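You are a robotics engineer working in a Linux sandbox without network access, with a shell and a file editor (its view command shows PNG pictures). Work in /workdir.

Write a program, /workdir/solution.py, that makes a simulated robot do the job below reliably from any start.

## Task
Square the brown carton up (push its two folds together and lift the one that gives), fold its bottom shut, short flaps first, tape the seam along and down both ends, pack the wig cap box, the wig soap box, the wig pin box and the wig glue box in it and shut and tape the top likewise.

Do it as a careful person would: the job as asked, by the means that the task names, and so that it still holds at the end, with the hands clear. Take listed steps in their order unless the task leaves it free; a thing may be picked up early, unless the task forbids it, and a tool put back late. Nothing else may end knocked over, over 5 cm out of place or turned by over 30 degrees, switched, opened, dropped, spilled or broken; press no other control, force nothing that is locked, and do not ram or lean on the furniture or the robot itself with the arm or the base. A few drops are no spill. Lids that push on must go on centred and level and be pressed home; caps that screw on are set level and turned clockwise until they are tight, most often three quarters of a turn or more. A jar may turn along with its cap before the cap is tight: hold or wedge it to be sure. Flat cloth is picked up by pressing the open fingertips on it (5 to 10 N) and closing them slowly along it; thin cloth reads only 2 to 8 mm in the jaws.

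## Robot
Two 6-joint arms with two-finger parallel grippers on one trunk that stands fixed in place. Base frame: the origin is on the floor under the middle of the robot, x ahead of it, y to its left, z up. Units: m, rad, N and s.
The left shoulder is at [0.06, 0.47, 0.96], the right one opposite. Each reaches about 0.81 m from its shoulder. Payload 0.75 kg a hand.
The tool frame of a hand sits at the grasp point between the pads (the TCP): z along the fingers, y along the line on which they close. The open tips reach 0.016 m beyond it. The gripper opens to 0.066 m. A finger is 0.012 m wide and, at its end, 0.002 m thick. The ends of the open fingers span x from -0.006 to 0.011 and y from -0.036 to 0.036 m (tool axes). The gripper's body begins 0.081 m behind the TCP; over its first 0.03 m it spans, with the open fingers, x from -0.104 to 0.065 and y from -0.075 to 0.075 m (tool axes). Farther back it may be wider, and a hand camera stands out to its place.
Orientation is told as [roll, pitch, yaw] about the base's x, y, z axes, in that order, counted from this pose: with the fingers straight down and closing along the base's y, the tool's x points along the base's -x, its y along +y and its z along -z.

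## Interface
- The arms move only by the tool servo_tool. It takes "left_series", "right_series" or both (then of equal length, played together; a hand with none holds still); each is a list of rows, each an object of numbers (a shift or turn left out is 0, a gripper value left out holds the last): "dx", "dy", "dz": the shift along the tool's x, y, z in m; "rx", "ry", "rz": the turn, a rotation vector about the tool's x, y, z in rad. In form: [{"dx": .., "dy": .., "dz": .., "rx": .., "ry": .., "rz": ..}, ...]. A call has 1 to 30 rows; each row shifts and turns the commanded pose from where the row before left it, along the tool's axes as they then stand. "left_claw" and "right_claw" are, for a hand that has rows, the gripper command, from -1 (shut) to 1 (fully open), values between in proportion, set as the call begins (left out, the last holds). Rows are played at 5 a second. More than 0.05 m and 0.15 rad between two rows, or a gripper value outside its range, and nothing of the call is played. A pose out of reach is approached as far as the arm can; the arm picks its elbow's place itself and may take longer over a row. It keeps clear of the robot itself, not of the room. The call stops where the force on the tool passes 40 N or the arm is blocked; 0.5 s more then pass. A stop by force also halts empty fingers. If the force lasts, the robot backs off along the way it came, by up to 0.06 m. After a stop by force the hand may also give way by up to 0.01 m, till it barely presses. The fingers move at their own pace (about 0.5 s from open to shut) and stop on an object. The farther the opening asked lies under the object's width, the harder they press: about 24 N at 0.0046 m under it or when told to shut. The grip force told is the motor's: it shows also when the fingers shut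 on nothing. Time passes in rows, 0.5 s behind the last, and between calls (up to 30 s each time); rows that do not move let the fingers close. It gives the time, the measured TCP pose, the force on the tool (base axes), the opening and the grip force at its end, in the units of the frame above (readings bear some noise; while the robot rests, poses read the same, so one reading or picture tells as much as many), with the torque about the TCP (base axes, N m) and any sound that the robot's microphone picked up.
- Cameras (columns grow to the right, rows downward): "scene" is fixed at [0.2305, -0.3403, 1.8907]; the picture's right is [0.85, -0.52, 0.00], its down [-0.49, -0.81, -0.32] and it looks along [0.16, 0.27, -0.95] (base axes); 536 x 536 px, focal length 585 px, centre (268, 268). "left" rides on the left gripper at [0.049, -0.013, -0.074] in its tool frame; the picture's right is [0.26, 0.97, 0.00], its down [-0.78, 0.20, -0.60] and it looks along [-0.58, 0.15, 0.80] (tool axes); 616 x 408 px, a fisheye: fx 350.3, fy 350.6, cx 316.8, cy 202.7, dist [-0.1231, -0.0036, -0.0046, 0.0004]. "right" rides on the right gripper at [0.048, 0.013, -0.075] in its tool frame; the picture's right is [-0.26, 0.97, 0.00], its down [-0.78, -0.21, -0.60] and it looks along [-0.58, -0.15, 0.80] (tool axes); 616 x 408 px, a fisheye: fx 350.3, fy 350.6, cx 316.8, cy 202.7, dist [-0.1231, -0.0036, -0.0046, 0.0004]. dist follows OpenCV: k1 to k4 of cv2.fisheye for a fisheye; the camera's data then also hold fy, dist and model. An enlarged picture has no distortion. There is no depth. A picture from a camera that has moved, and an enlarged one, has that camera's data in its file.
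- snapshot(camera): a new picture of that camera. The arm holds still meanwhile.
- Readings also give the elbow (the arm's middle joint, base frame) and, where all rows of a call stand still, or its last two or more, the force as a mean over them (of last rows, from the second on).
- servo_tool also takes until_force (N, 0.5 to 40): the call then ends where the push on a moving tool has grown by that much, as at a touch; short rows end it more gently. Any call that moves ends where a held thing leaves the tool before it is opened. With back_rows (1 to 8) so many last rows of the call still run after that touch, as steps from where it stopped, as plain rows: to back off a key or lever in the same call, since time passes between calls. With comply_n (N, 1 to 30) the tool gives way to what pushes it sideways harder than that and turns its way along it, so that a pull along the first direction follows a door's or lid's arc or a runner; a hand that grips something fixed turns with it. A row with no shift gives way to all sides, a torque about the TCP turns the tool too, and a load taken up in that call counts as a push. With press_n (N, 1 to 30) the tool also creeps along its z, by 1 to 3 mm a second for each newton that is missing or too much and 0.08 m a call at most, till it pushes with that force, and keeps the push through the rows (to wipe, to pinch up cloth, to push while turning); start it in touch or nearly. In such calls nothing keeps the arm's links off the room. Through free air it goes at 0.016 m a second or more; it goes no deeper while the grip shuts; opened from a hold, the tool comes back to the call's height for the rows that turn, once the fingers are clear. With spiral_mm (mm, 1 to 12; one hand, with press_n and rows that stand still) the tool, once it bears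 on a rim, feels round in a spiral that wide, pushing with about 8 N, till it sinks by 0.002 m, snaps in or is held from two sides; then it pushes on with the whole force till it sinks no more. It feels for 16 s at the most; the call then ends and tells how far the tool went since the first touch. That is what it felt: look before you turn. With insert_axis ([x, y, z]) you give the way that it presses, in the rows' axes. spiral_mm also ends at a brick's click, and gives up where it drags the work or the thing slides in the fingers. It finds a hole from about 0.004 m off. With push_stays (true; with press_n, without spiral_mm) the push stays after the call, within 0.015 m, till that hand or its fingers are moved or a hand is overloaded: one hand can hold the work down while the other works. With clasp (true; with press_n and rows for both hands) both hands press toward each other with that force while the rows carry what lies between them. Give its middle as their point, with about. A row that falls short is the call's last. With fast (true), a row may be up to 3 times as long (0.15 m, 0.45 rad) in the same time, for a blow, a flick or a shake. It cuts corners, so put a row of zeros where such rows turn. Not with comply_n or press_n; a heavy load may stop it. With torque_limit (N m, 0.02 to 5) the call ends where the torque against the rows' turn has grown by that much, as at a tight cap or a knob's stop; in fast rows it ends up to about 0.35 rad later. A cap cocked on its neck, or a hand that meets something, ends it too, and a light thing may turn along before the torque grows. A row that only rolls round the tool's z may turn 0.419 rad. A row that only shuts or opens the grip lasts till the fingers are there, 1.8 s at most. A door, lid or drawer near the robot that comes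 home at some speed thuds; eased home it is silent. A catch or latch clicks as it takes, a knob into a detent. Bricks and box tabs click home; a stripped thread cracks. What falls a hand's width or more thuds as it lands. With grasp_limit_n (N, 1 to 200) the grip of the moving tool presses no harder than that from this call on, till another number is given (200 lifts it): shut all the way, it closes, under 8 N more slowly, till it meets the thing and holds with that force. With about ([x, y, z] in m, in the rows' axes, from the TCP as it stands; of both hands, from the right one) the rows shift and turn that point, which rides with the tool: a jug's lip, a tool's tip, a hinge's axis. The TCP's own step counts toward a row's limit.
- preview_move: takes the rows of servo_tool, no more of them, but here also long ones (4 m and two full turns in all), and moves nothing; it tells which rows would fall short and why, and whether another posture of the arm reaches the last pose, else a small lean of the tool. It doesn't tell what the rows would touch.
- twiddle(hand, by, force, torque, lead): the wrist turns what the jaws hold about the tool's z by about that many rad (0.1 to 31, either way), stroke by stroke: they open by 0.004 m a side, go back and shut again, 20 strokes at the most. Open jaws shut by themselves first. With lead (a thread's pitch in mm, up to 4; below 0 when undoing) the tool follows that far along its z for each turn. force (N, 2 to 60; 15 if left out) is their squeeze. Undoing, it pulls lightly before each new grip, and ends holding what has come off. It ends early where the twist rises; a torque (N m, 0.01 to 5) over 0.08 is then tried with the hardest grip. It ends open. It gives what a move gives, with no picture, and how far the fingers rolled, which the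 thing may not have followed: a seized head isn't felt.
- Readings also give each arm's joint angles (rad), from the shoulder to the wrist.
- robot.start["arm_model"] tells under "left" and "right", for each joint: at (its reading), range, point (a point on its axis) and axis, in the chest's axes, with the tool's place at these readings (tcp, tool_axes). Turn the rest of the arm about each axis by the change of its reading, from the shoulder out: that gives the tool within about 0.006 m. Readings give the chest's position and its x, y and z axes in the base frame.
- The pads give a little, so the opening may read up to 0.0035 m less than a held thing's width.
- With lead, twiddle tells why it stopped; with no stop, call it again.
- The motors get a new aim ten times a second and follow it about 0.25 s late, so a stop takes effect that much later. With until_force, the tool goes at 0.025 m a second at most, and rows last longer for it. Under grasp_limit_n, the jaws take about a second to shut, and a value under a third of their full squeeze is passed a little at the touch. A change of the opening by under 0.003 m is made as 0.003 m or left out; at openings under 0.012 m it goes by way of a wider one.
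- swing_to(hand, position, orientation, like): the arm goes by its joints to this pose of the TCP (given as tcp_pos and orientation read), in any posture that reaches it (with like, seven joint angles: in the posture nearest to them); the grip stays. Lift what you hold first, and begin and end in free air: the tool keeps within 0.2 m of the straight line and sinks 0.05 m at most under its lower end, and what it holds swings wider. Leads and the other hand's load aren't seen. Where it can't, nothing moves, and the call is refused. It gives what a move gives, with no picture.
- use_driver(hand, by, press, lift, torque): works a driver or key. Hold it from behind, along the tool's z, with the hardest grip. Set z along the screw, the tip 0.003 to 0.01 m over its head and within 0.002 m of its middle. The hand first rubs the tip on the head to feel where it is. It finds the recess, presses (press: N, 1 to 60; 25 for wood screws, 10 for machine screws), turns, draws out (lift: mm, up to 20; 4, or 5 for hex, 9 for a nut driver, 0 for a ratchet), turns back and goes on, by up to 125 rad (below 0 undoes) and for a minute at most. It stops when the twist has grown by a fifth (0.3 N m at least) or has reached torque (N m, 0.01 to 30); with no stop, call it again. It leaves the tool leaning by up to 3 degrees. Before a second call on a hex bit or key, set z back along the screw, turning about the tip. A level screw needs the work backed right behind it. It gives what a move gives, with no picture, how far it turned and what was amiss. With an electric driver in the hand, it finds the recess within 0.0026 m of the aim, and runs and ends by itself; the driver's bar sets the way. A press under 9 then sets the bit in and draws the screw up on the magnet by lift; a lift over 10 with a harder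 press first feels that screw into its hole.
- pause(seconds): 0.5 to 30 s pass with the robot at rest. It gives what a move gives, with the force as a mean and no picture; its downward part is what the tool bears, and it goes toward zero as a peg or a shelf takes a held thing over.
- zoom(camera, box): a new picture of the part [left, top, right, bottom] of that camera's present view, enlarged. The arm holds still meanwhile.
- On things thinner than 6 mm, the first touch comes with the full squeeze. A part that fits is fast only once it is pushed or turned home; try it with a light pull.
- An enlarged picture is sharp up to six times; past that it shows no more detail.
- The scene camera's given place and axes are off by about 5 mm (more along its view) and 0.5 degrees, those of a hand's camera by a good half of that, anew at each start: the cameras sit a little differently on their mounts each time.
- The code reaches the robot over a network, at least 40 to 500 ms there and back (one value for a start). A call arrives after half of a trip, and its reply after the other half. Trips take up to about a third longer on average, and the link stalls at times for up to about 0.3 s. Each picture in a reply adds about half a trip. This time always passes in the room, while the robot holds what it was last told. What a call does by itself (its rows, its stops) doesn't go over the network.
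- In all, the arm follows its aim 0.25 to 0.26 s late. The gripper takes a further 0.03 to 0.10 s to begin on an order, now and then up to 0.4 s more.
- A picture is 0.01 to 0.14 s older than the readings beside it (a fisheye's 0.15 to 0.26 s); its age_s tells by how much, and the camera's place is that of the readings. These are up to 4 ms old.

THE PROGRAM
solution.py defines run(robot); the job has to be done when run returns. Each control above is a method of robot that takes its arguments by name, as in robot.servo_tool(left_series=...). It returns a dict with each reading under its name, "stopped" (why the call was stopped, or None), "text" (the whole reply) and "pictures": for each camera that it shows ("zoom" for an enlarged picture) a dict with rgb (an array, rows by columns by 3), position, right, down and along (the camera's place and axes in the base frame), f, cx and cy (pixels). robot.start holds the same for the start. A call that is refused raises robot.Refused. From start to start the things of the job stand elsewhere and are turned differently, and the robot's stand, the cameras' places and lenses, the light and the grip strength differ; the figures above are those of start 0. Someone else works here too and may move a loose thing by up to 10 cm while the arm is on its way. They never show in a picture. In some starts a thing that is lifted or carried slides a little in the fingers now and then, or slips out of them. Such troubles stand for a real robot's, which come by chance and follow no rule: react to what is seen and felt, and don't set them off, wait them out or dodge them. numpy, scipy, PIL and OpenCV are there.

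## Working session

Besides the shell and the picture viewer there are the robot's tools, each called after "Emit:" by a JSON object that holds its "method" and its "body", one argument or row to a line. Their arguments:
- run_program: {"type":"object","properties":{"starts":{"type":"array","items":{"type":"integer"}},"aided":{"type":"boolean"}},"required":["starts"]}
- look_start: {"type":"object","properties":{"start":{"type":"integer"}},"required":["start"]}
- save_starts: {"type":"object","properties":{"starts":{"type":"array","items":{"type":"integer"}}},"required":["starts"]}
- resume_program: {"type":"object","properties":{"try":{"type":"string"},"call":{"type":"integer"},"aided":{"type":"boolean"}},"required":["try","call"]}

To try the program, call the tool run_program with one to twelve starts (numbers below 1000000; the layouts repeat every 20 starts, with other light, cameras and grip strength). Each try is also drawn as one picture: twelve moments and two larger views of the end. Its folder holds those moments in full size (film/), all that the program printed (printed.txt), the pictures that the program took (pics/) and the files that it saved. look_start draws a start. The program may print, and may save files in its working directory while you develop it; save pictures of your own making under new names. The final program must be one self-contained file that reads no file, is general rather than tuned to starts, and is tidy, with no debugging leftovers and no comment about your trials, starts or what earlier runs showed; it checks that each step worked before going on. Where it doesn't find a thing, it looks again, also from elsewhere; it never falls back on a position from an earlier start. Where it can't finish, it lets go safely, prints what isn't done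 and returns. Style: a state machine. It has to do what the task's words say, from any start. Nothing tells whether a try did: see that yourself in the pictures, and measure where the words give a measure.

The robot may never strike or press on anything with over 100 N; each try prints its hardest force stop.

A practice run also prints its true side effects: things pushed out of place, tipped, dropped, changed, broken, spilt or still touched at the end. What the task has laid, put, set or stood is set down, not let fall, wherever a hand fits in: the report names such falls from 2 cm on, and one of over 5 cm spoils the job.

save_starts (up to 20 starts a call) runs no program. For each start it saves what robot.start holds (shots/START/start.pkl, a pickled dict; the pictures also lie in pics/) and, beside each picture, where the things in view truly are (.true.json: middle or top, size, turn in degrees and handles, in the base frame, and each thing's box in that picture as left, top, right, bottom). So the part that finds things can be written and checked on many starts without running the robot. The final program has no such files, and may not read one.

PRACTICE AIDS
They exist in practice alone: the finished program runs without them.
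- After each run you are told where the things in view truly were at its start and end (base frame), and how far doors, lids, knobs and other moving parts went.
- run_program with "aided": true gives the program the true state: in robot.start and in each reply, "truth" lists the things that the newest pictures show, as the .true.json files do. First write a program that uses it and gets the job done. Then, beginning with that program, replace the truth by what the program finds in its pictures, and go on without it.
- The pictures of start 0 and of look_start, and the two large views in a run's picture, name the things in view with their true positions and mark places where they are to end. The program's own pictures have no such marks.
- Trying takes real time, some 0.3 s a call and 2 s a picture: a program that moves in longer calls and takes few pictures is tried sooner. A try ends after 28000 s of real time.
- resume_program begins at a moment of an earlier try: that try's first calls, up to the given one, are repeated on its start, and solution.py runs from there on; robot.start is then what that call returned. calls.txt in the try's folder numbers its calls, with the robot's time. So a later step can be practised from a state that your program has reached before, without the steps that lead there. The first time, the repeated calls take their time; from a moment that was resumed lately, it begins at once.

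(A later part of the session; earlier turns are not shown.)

```bash
cd /workdir; cat src/m_hands.py src/m_survey.py src/n_square.py src/p_flaps.py
```

```text
# ---------------------------------------------------------------- the work place

TRAYS = ("order tray", "gun tray")
GUN = "red tape gun"
GUN_PARTS = (((37, 9, 0), 0, (54, 23, 29)), ((37, 9, 0), 45, (54, 23, 29)), ((37, 9, 0), 90, (54, 23, 29)), ((37, 9, 0), 135, (54, 23, 29)),
             ((-80, -17.5, 0), 0, (74, 11, 17)), ((115, -40, 0), 0, (39, 23, 29)))


def parts(name, T, half):
    if name != GUN:
        return [(T, half)]
    return [(T @ pose(np.array(at) / 1000, rot(Z, rad(turn))), np.array(size) / 1000) for at, turn, size in GUN_PARTS]


def tip_pose(tip, R, edge=0.0):
    """The tool pose that puts the middle of the fingertips, or an edge of them, at a point."""
    return pose(tip - R @ [edge, 0, TIP], R)


def other(hand):
    return HANDS[hand == "left"]


class Bench:
    """The robot with what it knows of the things round it."""

    def __init__(self, robot):
        self.robot, self.body = robot, Body(robot)
        self.things, self.carton = {}, None
        self.loads = {hand: np.zeros((0, 4)) for hand in HANDS}

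    def shape(self, hand, width=None):
        return np.r_[hand_balls(hand, self.body[hand].width if width is None else width), self.loads[hand]]

    def fixed(self, but=()):
        """The trunk and the known things, as blocks."""
        return TRUNK + [part for name, thing in self.things.items() if name not in but for part in parts(name, *thing)]

    def free_place(self, place, heading):
        """The place nearest to a wanted one, to its left or right, where the standing carton keeps off the trays."""
        rim = np.array([(x * (LENGTH / 2 + CARD), y * (WIDTH / 2 + CARD), 0) for x in np.linspace(-1, 1, 21) for y in np.linspace(-1, 1, 15)])
        trays = [self.things[name] for name in TRAYS if name in self.things]
        for aside in sorted(np.arange(-0.1, 0.16, 0.004), key=abs):
            if distances(rim @ rot(Z, heading).T + [place[0], place[1] + aside, TABLE + 0.005], trays).min() > 0.012:
                return np.array([place[0], place[1] + aside])
        raise Trouble("there is no room for the carton between the trays")

    def arm(self, hand):
        return arm_blocks(hand, self.body[hand].joints, self.body[hand].width)

    def travel(self, hand, q, width=None):
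        """Bring a hand to a posture, round all that is known to be in the way."""
        arm = self.body[hand]
        blocks = self.fixed() + [TABLE_TOP] + self.arm(other(hand)) + (self.carton.blocks() if self.carton else [])
        shape = self.shape(hand, max(arm.width, width or 0))
        start = arm.q
        if np.abs(q - start).max() < 0.06 and abs((width or arm.width) - arm.width) < 0.003:
            return self.body.move(0.15, **{hand: forward(hand, q)})
        for cost, through in detours(hand, start, q, shape, blocks)[:3]:
            self.note("travel", hand, round(cost, 1), len(through))
            if cost > 30:
                break
            try:
                if through[0] is not start:
                    self.body.move(0.2, **{hand: forward(hand, through[0])})
                for posture in through[1:]:
                    self.body.swing(hand, forward(hand, posture), posture)
            except self.robot.Refused:
                self.note("refused")
                start = arm.q
                continue
            claws = {} if width is None else {hand: width}
            if through[-1] is not q or claws:
                self.body.move(0.15, claws, **{hand: forward(hand, q)})
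            return
        raise Trouble("the %s hand finds no free way" % hand)

    def enter(self, way, width=None):
        self.note(way.hand, way.key, "cost %.1f gap %.0f graze %.0f" % (way.cost, way.gap * 1000, way.graze * 1000), way.q[0].round(2), way.q[-1].round(2))
        if way.cost > 100:
            raise Trouble("the %s hand can't get at its work" % way.hand)
        self.travel(way.hand, way.q[0], width)

    def note(self, *words):
        pass




# ---------------------------------------------------------------- looking round

LOOKOUTS = np.array([(0.3, -0.5, 2.4, 0.1, 0.6, -0.7), (-0.2, -0.4, 2.5, 0.4, 1.1, -1.1), (-0.2, 0.3, 1.1, 0.3, 1.3, -1.8),
                     (1.2, -0.1, 2.2, -1.1, 1.4, -1.0), (0.8, -0.2, 2.0, -0.9, 0.8, -0.4), (1.2, -0.2, 2.2, -0.7, 0.8, 0.3),
                     (0.8, 0.1, 1.8, 0.1, 1.0, 0.2), (0.2, -0.4, 2.0, 0.0, 1.1, -0.6)])


def mirrored(hand, q):
    """A posture of the right arm, as the given arm takes it."""
    s = -SIDE[hand]
    return q * np.array([s, 1, 1, s, 1, s])


def leaning_sheet(points):
    """The block of the leaflet that stands behind the work: the plane with the most spots on it."""
    points = points[distances(points, [block((0.45, -0.45, TABLE + 0.02), (1.05, 0.65, TABLE + 0.3))]) < 0]
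    if len(points) < 100:
        return None
    a, b, c = points[np.random.default_rng(0).integers(len(points), size=(3, 300))]
    normals = unit(np.cross(b - a, c - a))
    on = (np.abs(points @ normals.T - (a * normals).sum(1)) < 0.005) & (np.abs(normals[:, 0]) > 0.3)
    points = points[on[:, on.sum(0).argmax()]]
    normal = np.linalg.svd(points - points.mean(0), full_matrices=False)[2][2]
    R = aim(normal, Z)
    left, right = np.percentile(points @ R[:, 0], (1, 99))
    foot = points.mean(0) - R[:, 1] * (points[:, 2].mean() - TABLE) / R[2, 1]
    middle = foot + R[:, 0] * ((left + right) / 2 - foot @ R[:, 0]) + 0.15 * R[:, 1]
    return pose(middle, R), np.array([(right - left) / 2 + 0.03, 0.15, 0.005])


class Surveyor(Bench):

    def view(self, hand):
        return View(self.robot.snapshot(camera=hand)["pictures"][hand], self.body[hand])

    def calibrate(self):
        """Look over the table from many postures, and find the errors of the arms from what the pictures have in common."""
        views = [View(self.robot.start["pictures"][hand], self.body[hand]) for hand in HANDS]
        for hand in HANDS:
            for q in mirrored(hand, LOOKOUTS) + [0.25 * (hand == "right"), 0, 0, 0, 0, 0]:
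                self.body.swing(hand, forward(hand, q), q)
                self.robot.pause(seconds=0.5)
                views.append(self.view(hand))
        sightings = Sightings(views)
        errors, meeting = sightings.fit()
        self.note("calibrated", meeting, len(sightings.pairs), [(e * np.r_[[57.3] * 6, [1000] * 3, [57.3] * 3]).round(2) for e in errors.values()])
        if meeting < 500:
            raise Trouble("the pictures have too little in common to calibrate the arms by")
        self.body.correct(errors)
        self.mounts = {view.hand: view.mount for view in views}
        for view in views:
            view.T = view.placed(errors[view.hand])
        return views, sightings.points(errors)

    def watch(self, hand, target, offsets):
        """Bring a hand's camera to one of some offsets from a point, which then shows between the open fingers."""
        options = [((number, roll), number / 2, [pose(target + offset, aim(-offset, X) @ rot(Z, rad(roll)) @ rot(X, rad(-9))) @ inv(self.mounts[hand])])
                   for number, offset in enumerate(np.array(offsets)) for roll in range(0, 360, 20)]
        blocks = self.fixed() + self.arm(other(hand)) + (self.carton.blocks() if self.carton else [])
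        self.enter(choose(hand, options, hand_balls(hand, JAW), blocks, None, self.body[hand].joints, 0.05), JAW)

    def park(self, hand):
        """Take a hand out of the way, to where its camera sees the carton."""
        s = SIDE[hand]
        self.watch(hand, self.carton.T[:3, 3], [(-0.1, 0.3 * s, 0.31), (-0.03, 0.33 * s, 0.3), (-0.13, 0.33 * s, 0.26)])

    def carton_views(self, hands=HANDS):
        for hand in hands:
            self.park(hand)
        self.robot.pause(seconds=0.5)
        return [self.view(hand) for hand in hands]


# ---------------------------------------------------------------- squaring the carton up

LYING = np.column_stack([Y, Z, X])
BUCKLING = ((22, 0.0), (27, 0.0015), (29, -0.003))
OPENING = np.array([(20, 0, 13), (30, 0, 10), (45, 2, 7), (60, 4, 6), (75, 6, 5), (90, 9, 4),
                    (101, 11, 4), (112, 22, 4), (122, 32, 4), (129, 39, 4), (131, 41, 5)], float)
EASING = ((120, 32), (108, 20), (96, 8), (88, 0))
LEAVING = ((0.02, 0.01), (0.03, 0.06))
SQUARED_Y, EDGE = 0.065, 0.0055


class Squarer(Surveyor):

    def drag_flat(self, shift):
        """Press the flat carton down with open fingertips and slide it along the table."""
        k = self.carton
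        top = np.r_[k.T[:2, 3], TABLE + 2 * CARD]
        ways = []
        for hand in HANDS:
            options = []
            for aside in (0.0, 0.03, 0.06):
                for lean in (0, 6, 12):
                    R = rot(np.cross(unit(top - shoulder(hand)), Z), rad(lean)) @ aim(-Z, Y)
                    at = tip_pose(top + SIDE[hand] * aside * Y, R)
                    options.append((0, (lean / 8) ** 2, [shifted(at, d) for d in (0.04 * Z, 0.008 * Z, 0 * Z, shift, shift + 0.04 * Z)]))
            ways.append(choose(hand, options, hand_balls(hand, 0.06), self.fixed(), None, self.body[hand].joints))
        way = min(ways, key=lambda way: way.cost)
        hand = way.hand
        self.park(other(hand))
        self.enter(way, 0.06)
        self.body.move(0.06, push={hand: [0 * Z, -7 * Z]}, **{hand: way.path[1:3]})
        self.body.move(0.03, **{hand: way.path[3]})
        self.body.move(0.08, push={hand: 0 * Z}, **{hand: way.path[4]})
        self.carton = k.at(shifted(k.T, shift))

    def square(self):
        """Push the two folds together, lift the right one, bend the carton well past square and let it spring back."""
        k = self.carton
        across = unit(k.T[:3, 0] * [1, 1, 0])
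        foot = np.r_[k.panels()["front"][0][:2, 3], TABLE] - across * LENGTH / 2
        begun = np.degrees(k.corner) if k.corner > rad(12) else 0
        stages = np.array([(begun, 0, np.interp(begun, *OPENING.T[[0, 2]]))] + [s for s in OPENING if s[0] > begun + 5])
        slide = 0 if begun else np.clip(foot[1] + LENGTH / 2 - SQUARED_Y, 0, 0.14)
        found = {hand: np.zeros(3) for hand in HANDS}

        def fold(hand, corner, tilt, key, off=0.0, up=0.0):
            """The pose that puts the edge of the shut fingertips on a fold's hinge."""
            lean, flip, more = key
            if hand == "left":
                reach = LENGTH * np.array([np.cos(rad(tilt)), np.sin(rad(tilt))])
                steep, lean = np.interp(corner, (25, 90), (71, 42 + more)), lean - np.interp(corner, (25, 90), (0, 10))
            else:
                angle = rad(max(corner, 2) - tilt)
                reach = WIDTH * np.array([-np.cos(angle), np.sin(angle)])
                steep = np.interp(corner, (25, 90, 160), (60 + more, 52, 35))
            tip = foot + found[hand] + (reach[0] + SIDE[hand] * off - np.interp(corner, (20, 85), (0, slide))) * across + (reach[1] + CARD + up) * Z
            fingers = -SIDE[hand] * across * np.cos(rad(steep)) - Z * np.sin(rad(steep))
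            return tip_pose(tip, rot(across, -rad(lean)) @ aim(fingers, flip * SIDE[hand] * np.cross(across, Z)), -EDGE * flip)

        def shaped(corner, tilt):
            state = Carton(pose(R=rot(np.cross(across, Z), rad(tilt)) @ aim(np.cross(across, Z), Z)), rad(max(corner, 2)))
            left = apply(state.panels()["front"][0], [LENGTH / 2, 0, -CARD / 2])
            return state.at(shifted(state.T, apply(fold("left", corner, tilt, (0, 1, 0)), [-EDGE, 0, TIP]) - left)).blocks()

        ways, course = {}, [s[:2] for s in stages] + list(EASING)
        scene = [([], [])] * 2 + [([], shaped(*s)) for s in course]
        for hand, leans in (("left", (15, 25, 35)), ("right", (0, 10, 20, 30))):
            keys = [(lean, flip, more) for lean in leans for flip in (1, -1) for more in (0, 8)]
            options = [(key, ((key[0] - leans[0]) / 20) ** 2 + 0.5 * (key[1] < 0) + key[2] / 10,
                        [fold(hand, begun, 0, key, 0.016, up) for up in (0.04, 0)] + [fold(hand, *s, key) for s in course]
                        + [fold(hand, 88, 0, key, *step) for step in LEAVING]) for key in keys]
            ways[hand] = choose(hand, options, hand_balls(hand, 0), self.fixed(but=TRAYS), lambda key: scene, self.body[hand].joints)
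        for way in ways.values():
            self.enter(way, 0.0)

        def both(corner, tilt, off=0.0, up=0.0):
            return {hand: fold(hand, corner, tilt, way.key, off, up) for hand, way in ways.items()}

        def diagonal(poses):
            left, right = (apply(poses[hand], [-EDGE * ways[hand].key[1], 0, TIP]) for hand in HANDS)
            return left - right

        def span():
            return np.linalg.norm(diagonal({hand: self.body[hand].at for hand in HANDS}))

        def run(speed, states):
            poses = [both(corner, tilt) for corner, tilt, _ in states]
            push = {hand: [-SIDE[hand] * force * unit(diagonal(p)) - 5 * Z * (hand == "left" and corner < 25) for (corner, _, force), p in zip(states, poses)]
                    for hand in HANDS}
            self.body.move(speed, push=push, rows=3, **{hand: [p[hand] for p in poses] for hand in HANDS})

        def buckles(force, higher):
            found["right"][2] += higher
            self.body.move(0.05, push={hand: 0 * Z for hand in HANDS}, **both(0, 0, 0.006))
            self.body.settle("right", within=0.001)
            self.body.move(0.02, **both(0, 0, -0.005))
            for hand in HANDS:
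                found[hand] += (self.body[hand].miss() @ across - SIDE[hand] * 0.005) * across
                self.body[hand].yield_to(both(0, 0)[hand])
            run(0.03, [(0, 0, force)])
            flat = span()
            self.check("pressed")
            run(0.02, [(8, 0, force), OPENING[0]])
            self.note("span", round(flat * 1000, 1), round(span() * 1000, 1), {hand: (1000 * off).round(1) for hand, off in found.items()})
            self.check("opening")
            if span() < flat - 0.0025:
                return True
            run(0.05, [(0, 0, 6)])
            return False

        self.body.move(0.1, **both(begun, 0, 0.016, 0.012))
        for hand in HANDS[:1 if begun else 2]:
            table = self.body.touch(hand, -Z, 0.03, 0.008)
            if table is None:
                raise Trouble("the %s hand doesn't feel the table" % hand)
            found[hand][2] = apply(table, [EDGE * ways[hand].key[1], 0, TIP])[2] - TABLE
        self.note("table", {hand: (1000 * off).round(1) for hand, off in found.items()})
        if begun:
            self.body.move(0.03, **both(begun, 0, 0.013))
        elif not any(buckles(*attempt) for attempt in BUCKLING):
            raise Trouble("the flat carton doesn't open")
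        run(0.045, stages[0 if begun else 2:])
        self.check("opened")
        self.robot.pause(seconds=17)
        self.check("held")
        run(0.06, [(*state, 1) for state in EASING])
        self.body.move(0.08, push={hand: 0 * Z for hand in HANDS}, **{hand: [both(88, 0, *step)[hand] for step in LEAVING] for hand in HANDS})
        self.carton = Carton(k.T).on_table(aim(np.cross(across, Z), Z), foot + (LENGTH / 2 - slide) * across)
# ---------------------------------------------------------------- turning the carton up and folding its flaps

SEAM = rad(35)
HANGING = rad(62)


def standing(heading):
    return rot(Z, heading)


class Folder(Squarer):

    def turn_up(self, place):
        """Pinch the upper one of the near flaps, swing the lying carton under it and tip it onto its far flaps."""
        k = self.carton
        hinge, foot = np.array([0, (WIDTH + CARD) / 2, -HEIGHT / 2]), np.array([0, -WIDTH / 2 - CARD, HEIGHT / 2 + FLAP])
        turn = wrap(SEAM - np.arctan2(k.T[1, 0], k.T[0, 0]))
        stood = k.on_table(rot(Z, turn) @ k.T[:3, :3] @ rot(X, np.pi / 2), place)

        def rolled(angle, lift):
            share = np.clip(angle / HANGING, 0, 1)
            R = rot(Z, turn * share) @ k.T[:3, :3] @ rot(X, angle)
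            edge = apply(k.T, foot) * (1 - share) + apply(stood.T, foot) * share
            return pose(edge - R @ foot + lift * Z, R)

        def grip(T, bend, slant, flip, along, depth=0.026, aside=0.0, back=0.0):
            R = rot(X, bend) @ rot(Y, -slant) @ aim(Z, flip * Y)
            return T @ tip_pose(hinge + along * X + rot(X, bend) @ [0, aside, depth - FLAP] - back * R[:, 2], R)

        def path(pitch, *hold):
            open_at = k.T @ pose(rot(X, pitch) @ [0, 0, FLAP] - FLAP * Z)
            swing = [grip(rolled(s * HANGING, 0.025 * min(3 * s, 1)), pitch + s * (rad(30) - pitch), *hold) for s in np.linspace(0, 1, 8)]
            tip = [grip(rolled(rad(a), lift), rad(bend), *hold) for a, bend, lift in ((72, 24, 0.008), (81, 15, 0.002), (90, 5, -0.002))]
            return ([grip(open_at, pitch, *hold, 0.03, 0.016, back) for back in (0.06, 0)] + swing + tip
                    + [grip(stood.T, rad(5), *hold, back=0.06)])

        keys = [(pitch, slant, flip, along) for pitch in rad([10, 20, 30, 38]) for slant in rad([-45, -30, -15, 0, 15, 30, 45])
                for flip in (1, -1) for along in (-0.04, 0, 0.04)]
        options = [(key, ((key[0] - rad(15)) / rad(12)) ** 2 + (key[1] / rad(45)) ** 2 + (key[3] / 0.05) ** 2, path(*key)) for key in keys]
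        scene = [(k.blocks(but=[("back", "lower")]), [])] * 2
        way = min((choose(hand, options, hand_balls(hand, 0.05), self.fixed(), lambda key: scene, self.body[hand].joints, 0.015)
                   for hand in HANDS), key=lambda way: way.cost)
        hand = way.hand
        self.park(other(hand))
        self.enter(way, 0.06)
        self.body.move(0.06, **{hand: way.path[1]})
        self.body.move(0.03, {hand: 0.0}, rows=4, **{hand: way.path[2]})
        self.note("pinched", self.body[hand].width)
        self.body.move(0.12, **{hand: way.path[3:-4]})
        self.check("hanging")
        self.body.move(0.08, **{hand: way.path[-4:-1]})
        self.check("down")
        self.body.grip(**{hand: 0.03})
        self.body.move(0.08, **{hand: way.path[-1]})
        self.carton = stood.flipped()

    def pair(self, walls, stages, variants, shared):
        """Plan both hands pushing two facing flaps; stages are (flap angle, reach from the hinge, stand-off)."""
        states = [self.carton.folded(walls.values(), angle) for angle, _, _ in stages]
        best = None
        for cost, offset in shared:
            ways = {}
            for hand in ("right", "left"):
                wall = walls[hand]
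                tips = [k.on_flap(wall, r, off) + k.T[:3, :3] @ offset for k, (_, r, off) in zip(states, stages)]
                options = [(key, price, [tip_pose(tip, self.carton.T[:3, :3] @ R) for tip, R in zip(tips, axes)])
                           for key, price, axes in variants[hand]]
                mate = [arm_blocks("right", q, 0) for q in ways["right"].q] if ways else [[]] * len(states)
                mine = [(wall, "upper"), wall]
                near = [(w, "upper") for w in WALLS if k_flat(states[-1], w)]
                scene = [(k.blocks(but=mine + near) + blocks, [k.panels()[name] for name in mine]) for k, blocks in zip(states, mate)]
                ways[hand] = choose(hand, options, hand_balls(hand, 0), self.fixed(), lambda key: scene, self.body[hand].joints)
            total = cost + sum(way.cost for way in ways.values())
            if best is None or total < best[0]:
                best = total, ways
        return best[1]

    def press(self, ways, walls, angles, force, seconds):
        """Run both hands along their ways against the flaps, keep them there for a while and come back."""
        for way in ways.values():
            self.enter(way, 0.0)
        self.body.move(0.1, **{hand: way.path[1:3] for hand, way in ways.items()})
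        pushes = {hand: [-force * self.carton.folded([wall], a).panels()[wall, "upper"][0][:3, 2] for a in angles[3:]]
                  for hand, wall in walls.items()}
        self.body.move(0.07, push=pushes, **{hand: way.path[3:] for hand, way in ways.items()})
        self.check("pushed")
        if angles[-1] > np.pi / 2:
            self.body.settle(*HANDS, within=0.004, tries=1)
            self.check("settled")
        self.robot.pause(seconds=seconds)
        self.check("held")
        away = {hand: 0.045 * Z + 0.03 * self.carton.panels()[wall][0][:3, 2] for hand, wall in walls.items()}
        self.body.move(0.12, push={hand: 0 * Z for hand in HANDS},
                       **{hand: way.path[:3:-1] + [shifted(way.path[4], away[hand])] for hand, way in ways.items()})

    def fold_short(self, deepest=157, seconds=8):
        """Push both short flaps far past level and keep them there, so that they spring back to about level."""
        angles = rad([-5, -5, 0, 20, 40, 60, 80, 100, 120, 136, deepest])
        stages = [(a, np.interp(a, rad([90, 130]), [0.055, 0.044]), 0.002) for a in angles]
        stages[:2] = [(angles[0], 0.1, 0.028), (angles[0], 0.055, 0.025)]
        variants = {hand: [((first, tilt, flip), ((35 - first) / 15) ** 2,
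                            [rot(X, rad(tilt)) @ aim(-Z * np.cos(a) - SIDE[hand] * X * np.sin(a), flip * X)
                             for a in np.interp(angles, rad([0, 90, 130, 160]), rad([first, 0.57 * first, 0.23 * first, -2]))])
                           for first in (35, 20) for tilt in (-36, -28, -20, -10, 0, 10, 20, 28, 36) for flip in (1, -1)] for hand in HANDS}
        walls = {"left": "left", "right": "right"}
        ways = self.pair(walls, stages, variants, [((s / 0.04) ** 2, s * Y) for s in (-0.04, -0.02, 0, 0.02, 0.04)])
        self.press(ways, walls, angles, 3.0, seconds)
        self.carton = self.carton.folded(walls.values(), rad(92))

    def fold_long(self):
        """Push both long flaps down flat; let go, they stand like a low roof."""
        angles = rad([-10, -10, 0, 15, 30, 45, 60, 75, 90])
        stages = [(a, 0.056, 0.002) for a in angles]
        wide = 0.025 + 0.06 * np.sin(max(0, -self.carton.flaps[[4, 6]].min()))
        stages[:2] = [(angles[0], 0.11, wide + 0.005), (angles[0], 0.056, wide)]
        stages[-1] = (angles[-1], 0.056, -0.001)
        variants = {hand: [((out, along, spin), (along / 60) ** 2,
                            [rot(X, -SIDE[hand] * rad(out + extra)) @ rot(Y, rad(along)) @ DOWN @ rot(Z, rad(spin))
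                             for extra in np.interp(angles, rad([0, 90]), [15, 0])])
                           for out in (0, 12, 24, 36) for along in (-40, -20, 0, 20, 40) for spin in (0, 90, 180, 270)] for hand in HANDS}
        walls = {"left": "back", "right": "front"}
        ways = self.pair(walls, stages, variants, [((s / 0.04) ** 2, s * X) for s in (-0.04, 0)])
        self.press(ways, walls, angles, 3.5, 3)
        self.carton = self.carton.folded(walls.values(), rad(52))


def k_flat(k, wall):
    return wall in ("front", "back") and k.flaps[FLAPS.index((wall, "upper"))] > 1 or wall in ("left", "right") and k.flaps[4] > 1
```

```bash
cd /workdir; cat src/q_tape.py src/r_pack.py
```

```text
# ---------------------------------------------------------------- the tape gun

ROLLER, ROLLER_RADIUS = np.array([0.1415, -0.0505, 0.003]), 0.012
PINCHED = np.array([-0.095, -0.0175, 0.004])
HUNG = np.array([-0.107, -0.02, 0.014])
CHOKED = np.array([-0.046, -0.019, 0.012])
PIVOT = rad(130)
FREE, TRAILS, LEADS = rad([0, 3, -6])
GUN_HALF, GUN_WEIGHT = np.array([0.1535, 0.0625, 0.029]), 3.0
LOOSE, SWIVEL, SLIDING, GRIP = 6, 10, 0.026, 21
BALANCED = rad(21)
HALF = LENGTH / 2 + CARD
GUN_BALLS = np.array([(141.5, -50.5, z, 12) for z in (-17, 0, 17)] + [(x, -17.5, 0, 17) for x in (-137, -110, -80, -50)]
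                     + [(37 + 32 * np.cos(a), 9 + 32 * np.sin(a), z, 22) for a in np.arange(8) * np.pi / 4 for z in (-7, 7)]
                     + [(105, -30, z, 16) for z in (-13, 13)]) / 1000


def gun_hold(pivot, pinch=PINCHED, play=0.0):
    """The tool in the gun's frame, once the gun has swung this far between the fingertips and tipped in its play."""
    return pose(pinch, rot(Z, -play) @ rot(Y, -pivot) @ DOWN) @ pose((0.004 - TIP) * Z)


def gun_raised(G, angle, tilt, pinch, lean=0.0, play=0.0):
    """The tool's pose, tilted by so much, when the gun that lay at G is raised about its roller by an angle."""
    share = angle / (np.pi / 2)
    R = G[:3, :3] @ rot(Y, angle) @ rot(Z, lean * share ** 2)
    edge = ROLLER * [1, 1, 0] - GUN_HALF * Z
    drawn = np.array([-np.clip(G[0, 3] - 0.33, 0.07, 0.16), 0.04, 0])
    foot = apply(G, edge + drawn * min(1.6 * share + 0.6 * min(share, 0.45), 1)) + ROLLER_RADIUS * np.sin(angle) * Z
    return pose(foot - R @ edge, R) @ gun_hold(angle + tilt, pinch, play * share ** 2)


def gun_standing(G, pinch, pivot):
    return gun_raised(G, np.pi / 2, pivot - np.pi / 2, pinch, BALANCED)


def gun_on(roller, lean):
    """The gun in a seam's frame (x the way of taping, z up), its handle leaning ahead of the roller."""
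    R = rot(Y, lean) @ np.column_stack([-Z, -X, Y])
    return pose(roller - R @ ROLLER, R)


def seam_frame(k):
    return k.T @ pose((HEIGHT / 2 + CARD) * Z, rot(Z, np.pi))


class Taper(Folder):

    def carry(self, pivot, pinch):
        self.pivot, self.pinch = pivot, pinch
        self.loads["left"] = np.c_[apply(inv(gun_hold(pivot, pinch, FREE)), GUN_BALLS[:, :3]), GUN_BALLS[:, 3]]

    def fetch_gun(self, G):
        """Pinch the handle, lift the gun till it hangs, stand it on its roller and take it again close to the roll."""
        self.gun_home = G
        self.things.pop(GUN, None)
        rising = [shifted(gun_raised(G, s * np.pi / 2, s ** 2 * (PIVOT - np.pi / 2), PINCHED), 0.05 * s ** 4 * Z) for s in np.linspace(0, 1, 9)]
        self.enter(choose("left", [(0, 0, [shifted(rising[0], 0.07 * Z)] + rising)], hand_balls("left", 0.05), self.fixed(), None, self.body["left"].joints), 0.05)
        self.body.move(0.08, left=rising[0])
        self.body.settle("left")
        self.body.grip(rows=4, limit=GRIP, left=0.0)
        self.gcheck("gripped")
        self.body.move(0.12, push={"left": np.outer(np.linspace(1, GUN_WEIGHT, 8), Z)}, left=rising[1:])
        self.gcheck("lifted")
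        self.body.grip(rows=5, limit=LOOSE, left=0.0)
        self.gcheck("hangs")
        self.body.grip(rows=1, limit=GRIP, left=0.0)
        standing = gun_standing(G, HUNG, PIVOT)
        self.body.move(0.08, push={"left": [GUN_WEIGHT * Z, 0 * Z]}, left=[shifted(standing, 0.02 * Z), standing])
        self.gcheck("stands")
        self.regrip(gun_standing(G, CHOKED, PIVOT), GRIP)
        self.carry(PIVOT, CHOKED)
        self.body.move(0.1, push={"left": GUN_WEIGHT * Z}, left=shifted(self.body["left"].goal, 0.04 * Z))
        self.gcheck("lifted")

    def regrip(self, T, force):
        """Slide the open fingers along the handle of the standing gun, and shut them again."""
        self.body.grip(rows=2, left=SLIDING)
        self.gcheck("open")
        self.body.move(0.08, left=T)
        self.gcheck("slid")
        self.body.grip(rows=4, limit=force, left=0.0)

    def return_gun(self):
        """Stand the gun on its roller, take it again far up the handle and lay it down where it lay."""
        G = self.gun_home
        self.measure_gun()
        standing = gun_standing(G, self.pinch, self.pivot)
        sliding = [gun_standing(G, PINCHED + 0.006 * Z, pivot) for pivot in (PIVOT, rad(110))]
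        sinking = [gun_raised(G, rad(angle), rad(tilt), PINCHED + 0.006 * Z * angle / 90, BALANCED)
                   for angle, tilt in ((77, 33), (64, 46), (52, 38), (40, 28), (27, 18), (13, 8), (0, 0))]
        path = [shifted(standing, 0.05 * Z), standing] + sliding + sinking
        self.enter(choose("left", [(0, 0, path)], hand_balls("left", 0.03), self.fixed(), None, self.body["left"].joints))
        self.gcheck("above")
        self.body.move(0.06, push={"left": [GUN_WEIGHT * Z, 0 * Z]}, left=[shifted(standing, 0.012 * Z), shifted(standing, -0.003 * Z)])
        self.gcheck("stands")
        self.loads["left"] = np.zeros((0, 4))
        self.regrip(sliding, GRIP)
        self.gcheck("shut")
        self.body.move(0.1, push={"left": Z}, left=sinking[:2])
        self.gcheck("tilted")
        self.body.grip(rows=1, limit=SWIVEL, left=0.0)
        self.body.move(0.12, left=sinking[2:])
        self.gcheck("lies")
        self.body.grip(rows=2, limit=GRIP, left=0.045)
        self.body.move(0.12, push={"left": 0 * Z}, left=shifted(sinking[-1], 0.08 * Z))
        self.gcheck("left")
        self.things[GUN] = G, GUN_HALF

    def hold_flaps(self, along=0.07):
        """Press both long flaps flat with the open fingertips of the right hand."""
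        S = seam_frame(self.carton)
        options = []
        for lean in (25, 35, 45):
            for flip in (1, -1):
                R = rot(Y, rad(lean)) @ aim(-Z, flip * Y)
                options.append(((lean, flip), ((lean - 35) / 20) ** 2, [S @ tip_pose(along * X + z * Z, R, 0.005 * np.sign(-R[2, 0])) for z in (0.075, 0.04, 0.0)]))
        way = choose("right", options, hand_balls("right", 0.052), self.fixed(), None, self.body["right"].joints)
        self.enter(way, 0.052)
        self.body.move(0.06, push={"right": [0 * Z, -9 * Z]}, right=[way.path[1], shifted(way.path[2], 0.005 * Z)])
        return way

    def hold_side(self):
        """Move the right hand out of the gun's way, and pin the carton down beside the seam."""
        S = seam_frame(self.carton)
        lane = [(S @ pose([0.1, 0, 0.15]), np.array([0.25, 0.032, 0.15]))]
        options = []
        for out in (20, 30, 40, 50):
            for ahead in (0, 15, 30, 45):
                for spin in range(0, 360, 45):
                    R = rot(Y, rad(ahead)) @ rot(X, rad(-out)) @ DOWN @ rot(Z, rad(spin))
                    side = S @ tip_pose(np.array([0.06, 0.058, 0.0]), R)
                    options.append(((out, ahead, spin), (out / 50) ** 2 + (ahead / 60) ** 2, [shifted(side, 0.03 * Z), side]))
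        way = choose("right", options, hand_balls("right", 0), self.fixed() + lane, None, self.body["right"].joints, 0.03)
        self.body.move(0.08, right=shifted(self.body["right"].goal, 0.03 * Z), push={"right": 0 * Z})
        self.body.move(0.12, {"right": 0.0}, right=way.path[0])
        self.body.move(0.05, right=shifted(way.path[1], 0.004 * Z), push={"right": -9 * Z})

    def gun_at(self, s, z, lean, play):
        """The left hand's pose that puts the roller's axle at a place along the seam and over the carton's top."""
        return seam_frame(self.carton) @ gun_on(np.array([s, 0, z]), rad(lean)) @ gun_hold(self.pivot, self.pinch, play)

    def roll(self, *stations, speed=0.05):
        """Take the roller through stations (s, z, lean, play, push along, push down); tells what was heard."""
        ahead = seam_frame(self.carton)[:3, 0]
        self.body.move(speed, rows=2, left=[self.gun_at(*at[:4]) for at in stations],
                       push={"left": [(GUN_WEIGHT - at[5]) * Z + at[4] * ahead for at in stations]})
        self.gcheck(str(np.round(stations[-1], 3).tolist()))
        return str(self.body.reply.get("heard"))

    def bear(self, s, way, z, lean, play):
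        """Press the roller on an end wall till the tape takes or the load spreads the fingers; gives where it was sent."""
        least = self.body["left"].width
        for depth in np.arange(0, 0.037, 0.006):
            heard = self.roll((s + way * depth, z, lean, play, way * 3.5, 0))
            least = min(least, self.body["left"].width)
            if "rip" in heard or self.body["left"].width > least + 0.0014:
                break
        return s + way * (depth + 0.005)

    def lay_tape(self):
        """Roll the tape up the far wall, along the seam and down the near wall, and cut it there."""
        end, top = HALF + ROLLER_RADIUS, ROLLER_RADIUS
        self.measure_gun()
        self.hold_flaps()
        stations = ((-end - 0.03, 0.03, 0, FREE), (-end - 0.03, -0.045, 0, FREE), (0, top, 8, FREE), (end, top, 8, FREE), (end, -0.05, 52, LEADS))
        self.enter(choose("left", [(0, 0, [self.gun_at(*at) for at in stations])], self.shape("left"), self.fixed(), None, self.body["left"].joints))
        self.roll((-end - 0.02, 0.02, 0, FREE, 0, 0), (-end - 0.02, -0.043, 0, FREE, 0, 0), speed=0.08)
        self.save("ready")
        s = self.bear(-end - 0.004, 1, -0.043, 10, TRAILS)
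        heard = self.roll((s, -0.004, 10, TRAILS, 3.5, 0), speed=0.03)
        self.roll((-end, 0.002, 6, FREE, 0, 0), (-end, 0.022, 6, FREE, 0, 0), (-HALF + 0.005, 0.022, 6, FREE, 0, 0))
        self.roll((-HALF + 0.005, top, 8, FREE, 0, 6))
        self.roll((-0.045, top, 8, FREE, 0, 7))
        self.hold_side()
        self.roll((0.06, top, 8, FREE, 0, 7))
        self.roll((HALF - 0.008, top, 8, FREE, 0, 6))
        self.save("corner")
        self.roll((HALF - 0.008, top + 0.015, 15, FREE, 0, 0), (end + 0.012, top + 0.008, 54, FREE, 0, 0), speed=0.1)
        self.roll((end + 0.012, -0.006, 54, FREE, 0, 0))
        s = self.bear(end, -1, -0.006, 52, LEADS)
        heard = self.roll((s, -0.04, 52, LEADS, -3.5, 0), speed=0.03)
        for lean in (44, 38, 32):
            if "snap" in self.roll((s, -0.04, lean, LEADS, -3.5, 0), speed=0.1):
                break
        self.roll((end + 0.035, -0.035, 35, LEADS, 0, 0), (end + 0.035, 0.03, 20, FREE, 0, 0), (HALF, 0.08, 5, FREE, 0, 0), speed=0.1)
        self.body.move(0.08, right=shifted(self.body["right"].goal, 0.06 * Z), push={"right": 0 * Z})


# ---------------------------------------------------------------- turning the carton over and packing it

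CLASP, CLASP_SPAN = 8.0, 0.052
BOXES = {"wig cap box": (0.1, 0.052, 0.034), "wig soap box": (0.085, 0.055, 0.032),
         "wig pin box": (0.075, 0.045, 0.028), "wig glue box": (0.09, 0.036, 0.03)}
SLOTS = dict(zip(BOXES, ((0.0, 0.0), (0.067, 0.0), (-0.065, 0.0), (0.0, 0.034))))
FLOOR = CARD - HEIGHT / 2
SPREAD, GENTLE = rad(-35), 10


def box_hold(size, lean, roll):
    """The tool in the frame of a box (x across it, y along it), leaning toward the box's -y and rolled toward its -x."""
    R = rot(Y, -roll) @ rot(X, lean) @ aim(-Z, -X)
    return tip_pose(np.array([0, 0.008, size[2] / 2 - 0.014]), R)


class Packer(Taper):

    def shift_carton(self, place, heading):
        """Take the standing carton by two opposite corners, each between the open fingers of a hand, and slide it to a place."""
        k = self.carton
        goal = pose([place[0], place[1], k.T[2, 3]], rot(Z, heading))
        stops = [(k, 0.03)] + [(k.at(blend(k.T, goal, share)), 0) for share in np.linspace(0, 1, 5)] + [(k.at(goal), 0.03)]
        height = np.clip(TABLE + 0.075 - k.T[2, 3], -0.02, 0.025)
        scene = [([], state.blocks()) for state, _ in stops]

        def contact(hand, state, out, slant, bearing, spin):
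            side = np.clip(bearing - np.arctan2(state.T[1, 0], state.T[0, 0]), rad(25), rad(68))
            inward = -SIDE[hand] * np.array([np.cos(side), np.sin(side), 0])
            between = SIDE[hand] * np.array([HALF - 0.028 * np.sin(side), WIDTH / 2 + CARD - 0.028 * np.cos(side), 0]) + height * Z
            fingers = inward * np.cos(slant) - Z * np.sin(slant)
            R = aim(fingers, np.cross(Z, fingers)) @ rot(Z, spin)
            return state.T @ tip_pose(between - out * inward, R, 0.005 * np.sign(inward @ R[:, 0]))

        ways = {}
        for hand in HANDS:
            keys = [(slant, bearing, spin) for slant in (30, 40, 50) for bearing in (60, 80) for spin in (0, 180)]
            options = [(key, ((key[0] - 40) / 20) ** 2, [contact(hand, *stop, *rad(key)) for stop in stops]) for key in keys]
            ways[hand] = choose(hand, options, hand_balls(hand, 0.06), self.fixed(), lambda key: scene, self.body[hand].joints)
        for way in ways.values():
            self.enter(way, 0.06)
        squeeze = [unit((b[:3, 3] - a[:3, 3]) * [1, 1, 0]) * 3.0 for a, b in zip(ways["left"].path, ways["right"].path)]
        self.body.move(0.05, push={hand: SIDE[hand] * squeeze[1] for hand in HANDS}, **{hand: way.path[1] for hand, way in ways.items()})
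        self.check("clasped")
        self.body.move(0.08, push={hand: SIDE[hand] * np.array(squeeze[2:-1]) for hand in HANDS}, **{hand: way.path[2:-1] for hand, way in ways.items()})
        self.check("slid")
        self.body.move(0.08, push={hand: 0 * Z for hand in HANDS}, **{hand: way.path[-1] for hand, way in ways.items()})
        self.carton = k.at(goal)

    def turn_over(self, place):
        """Clasp the long walls and turn the taped carton end over end, in two quarter turns.

        The left fingertips bear head-on, so that they grip and drive; the right one bears aslant, so that it slides.
        """
        k = self.carton
        across, middle = k.T[:3, 1], np.array([0, 0, -0.016])
        turns, lifts = rad([0, 0, 15, 30, 45, 60, 75, 90, 90]), [0, 0.012, 0.018, 0.02, 0.02, 0.02, 0.02, 0.016, 0]

        def turned(angle, lift):
            share = abs(angle) / np.pi
            return k.on_table(k.T[:3, :3] @ rot(Y, angle), k.T[:2, 3] * (1 - share) + place[:2] * share, lift)

        def stages(sense):
            first, second = ([(turned(sense * (begun + turn), lift), sense * turn, out) for turn, lift, out in
                              zip(np.r_[0, turns, turns[-1]], [0] + lifts + [0], [0.025] + [0] * len(turns) + [0.025])] for begun in (0, np.pi / 2))
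            return first + [(second[0][0], sense * turn, 0.025) for turn in rad([60, 30])] + second

        def contact(state, hand, R, out):
            edge = 0.005 * np.sign(-SIDE[hand] * across @ R[:, 0])
            return tip_pose(apply(state.T, middle + SIDE[hand] * (WIDTH / 2 + CARD + out) * Y), R, edge)

        def driver(turn, slant, begin):
            fingers = -across * np.cos(slant) - Z * np.sin(slant)
            return rot(across, turn - begin) @ aim(fingers, np.cross(Z, fingers))

        def prop(turn, slant, aside, spin):
            fingers = rot(Z, aside) @ across * np.cos(slant) - Z * np.sin(slant)
            return aim(fingers, np.cross(Z, fingers)) @ rot(Z, spin)

        def plan(hand, axes, width, keys, stops):
            scene = [([], state.blocks()) for state, _, _ in stops]
            options = [(key, cost, [contact(state, hand, axes(turn, *rad(key)), out) for state, turn, out in stops]) for key, cost in keys]
            return choose(hand, options, hand_balls(hand, width), self.fixed(), lambda key: scene, self.body[hand].joints)

        stops = {sense: stages(sense) for sense in (1, -1)}
        drivers = {sense: plan("left", driver, CLASP_SPAN, [((8, sense * begin), 0) for begin in (60, 75, 90)], stops[sense]) for sense in stops}
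        sense = min(drivers, key=lambda sense: drivers[sense].cost)
        props = [((slant, aside, spin), ((slant - 40) / 25) ** 2 + (aside / 20) ** 2) for slant in (35, 45, 55) for aside in (0, -12, -24) for spin in (0, 180)]
        ways = {"left": drivers[sense], "right": plan("right", prop, 0.0, props, stops[sense])}
        self.enter(ways["left"], CLASP_SPAN)
        self.enter(ways["right"], 0.0)
        count = len(turns) + 2
        for begin in (0, count + 2):
            path = {hand: way.path[begin:begin + count] for hand, way in ways.items()}
            if begin:
                self.body.move(0.2, **{hand: way.path[count:begin + 1] for hand, way in ways.items()})
            self.check("near")
            self.body.move(0.04, push={hand: -SIDE[hand] * CLASP * across for hand in HANDS}, **{hand: path[hand][1] for hand in HANDS})
            self.check("clasped")
            self.body.move(0.1, **{hand: path[hand][2:5] for hand in HANDS})
            self.check("half")
            self.body.move(0.1, **{hand: path[hand][5:-2] for hand in HANDS})
            self.check("turned")
            self.body.move(0.04, **{hand: path[hand][-2] for hand in HANDS})
            self.check("down")
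            self.body.move(0.08, push={hand: 0 * Z for hand in HANDS}, **{hand: path[hand][-1] for hand in HANDS})
            self.check("off")
        self.carton = stops[sense][-1][0].flipped().facing(SEAM)

    def spread_flaps(self):
        """Bend both long flaps outward, to make room for the hand."""
        k = self.carton
        stations = np.array([(0.04, 0.115), (0.045, 0.05), (0.085, 0.048), (0.115, 0.035), (0.13, 0.012), (0.132, 0.11)])
        ways = {}
        for hand in ("right", "left"):
            tips = [np.array([0, SIDE[hand] * y, HEIGHT / 2 + z]) for y, z in stations]
            options = [((out, along, spin), ((out - 20) / 20) ** 2 + (along / 40) ** 2,
                        [k.T @ tip_pose(tip, rot(X, -SIDE[hand] * rad(out)) @ rot(Y, rad(along)) @ DOWN @ rot(Z, rad(spin))) for tip in tips])
                       for out in (15, 25) for along in (-30, -15, 0) for spin in (90, 270)]
            mate = [arm_blocks("right", q, 0) for q in ways["right"].q] if ways else [[]] * len(stations)
            scene = [(k.blocks(but=[("front", "upper"), ("back", "upper")]) + blocks, []) for blocks in mate]
            ways[hand] = choose(hand, options, hand_balls(hand, 0), self.fixed(), lambda key: scene, self.body[hand].joints)
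        for way in ways.values():
            self.enter(way, 0.0)
        self.body.move(0.1, **{hand: way.path[1] for hand, way in ways.items()})
        self.check("inside")
        self.body.move(0.07, **{hand: way.path[2:5] for hand, way in ways.items()})
        self.check("spread")
        self.body.move(0.12, **{hand: way.path[5] for hand, way in ways.items()})
        self.carton = k.folded(("front", "back"), SPREAD)

    def pack(self, name):
        """Take a box by its long sides, lower it into the middle of the carton, move it over to its place and let go."""
        size, (slot, level), k = np.array(BOXES[name])[[1, 0, 2]], SLOTS[name], self.carton
        B = self.things.pop(name)[0]
        B = B @ pose(R=rot(Z, np.pi / 2 * np.sign(-B[1, 0])))
        width = min(size[0] + 0.022, JAW)
        options = [((lean, roll), ((lean - 18) / 15) ** 2 + (roll / 12) ** 2,
                    [shifted(B @ box_hold(size, rad(lean), rad(roll)), rise * Z) for rise in (0.06, 0)])
                   for lean in (18, 26, 34) for roll in (-22, -15, -8, 0, 8, 15, 22)]
        pick = choose("right", options, hand_balls("right", width), TRUNK + k.blocks(), None, self.body["right"].joints)
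        self.enter(pick, width)
        self.body.move(0.08, right=pick.path[1])
        self.body.settle("right")
        self.bcheck(name, "down")
        self.body.grip(rows=5, limit=GENTLE, right=0.0)
        self.body.move(0.12, right=pick.path[0])
        self.bcheck(name, "lifted")
        hold = box_hold(size, rad(pick.key[0]), 0)
        corners = np.array([(i, j, h) for i in (-1, 1) for j in (-1, 0, 1) for h in (-1, 1)]) * size / 2
        self.loads["right"] = np.c_[apply(inv(hold), corners - 0.006 * np.sign(corners)), np.full(len(corners), 0.006)]
        aside = min(WIDTH / 2 - size[1] / 2 - 0.011, 0.018)
        roll = np.sign(slot) * rad(22)

        def held(x, y, z, lean, roll=0.0):
            R = box_hold(size, rad(lean), roll)[:3, :3] @ hold[:3, :3].T
            return k.T @ pose([x, y, FLOOR + z - (corners @ R[2]).min()], R) @ hold

        def lowering(lean, more):
            inside = [held(0, aside, 0.07, lean + more / 4), held(slot * 0.9, aside, 0.045, lean, roll)] if slot else [held(0, aside, level + 0.035, lean + more / 6)]
            return [held(0, 0, 0.185, lean + more), held(0, aside / 2, 0.12, lean + more * 0.7)] + inside + [held(slot, aside, level + 0.007, lean, roll)]

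        options = [((lean, more), ((lean - pick.key[0]) / 12) ** 2 + (more / 15) ** 2, lowering(lean, more)) for lean in (10, 14, 18, 22, 26) for more in (0, 8, 16)]
        scene = [(k.blocks(), [])] * len(options[0][2])
        way = choose("right", options, hand_balls("right", size[0]), self.fixed(), lambda key: scene, self.body["right"].joints, 0.012)
        self.enter(way)
        self.bcheck(name, "over")
        self.body.move(0.1, right=way.path[1:-1])
        self.bcheck(name, "in")
        self.body.move(0.06, right=way.path[-1])
        self.bcheck(name, "low")
        self.body.grip(rows=2, right=self.body["right"].width + 0.012)
        self.loads["right"] = np.zeros((0, 4))
        self.bcheck(name, "let go")
        self.body.move(0.15, right=way.path[-2::-1])
        self.bcheck(name, "out")
```

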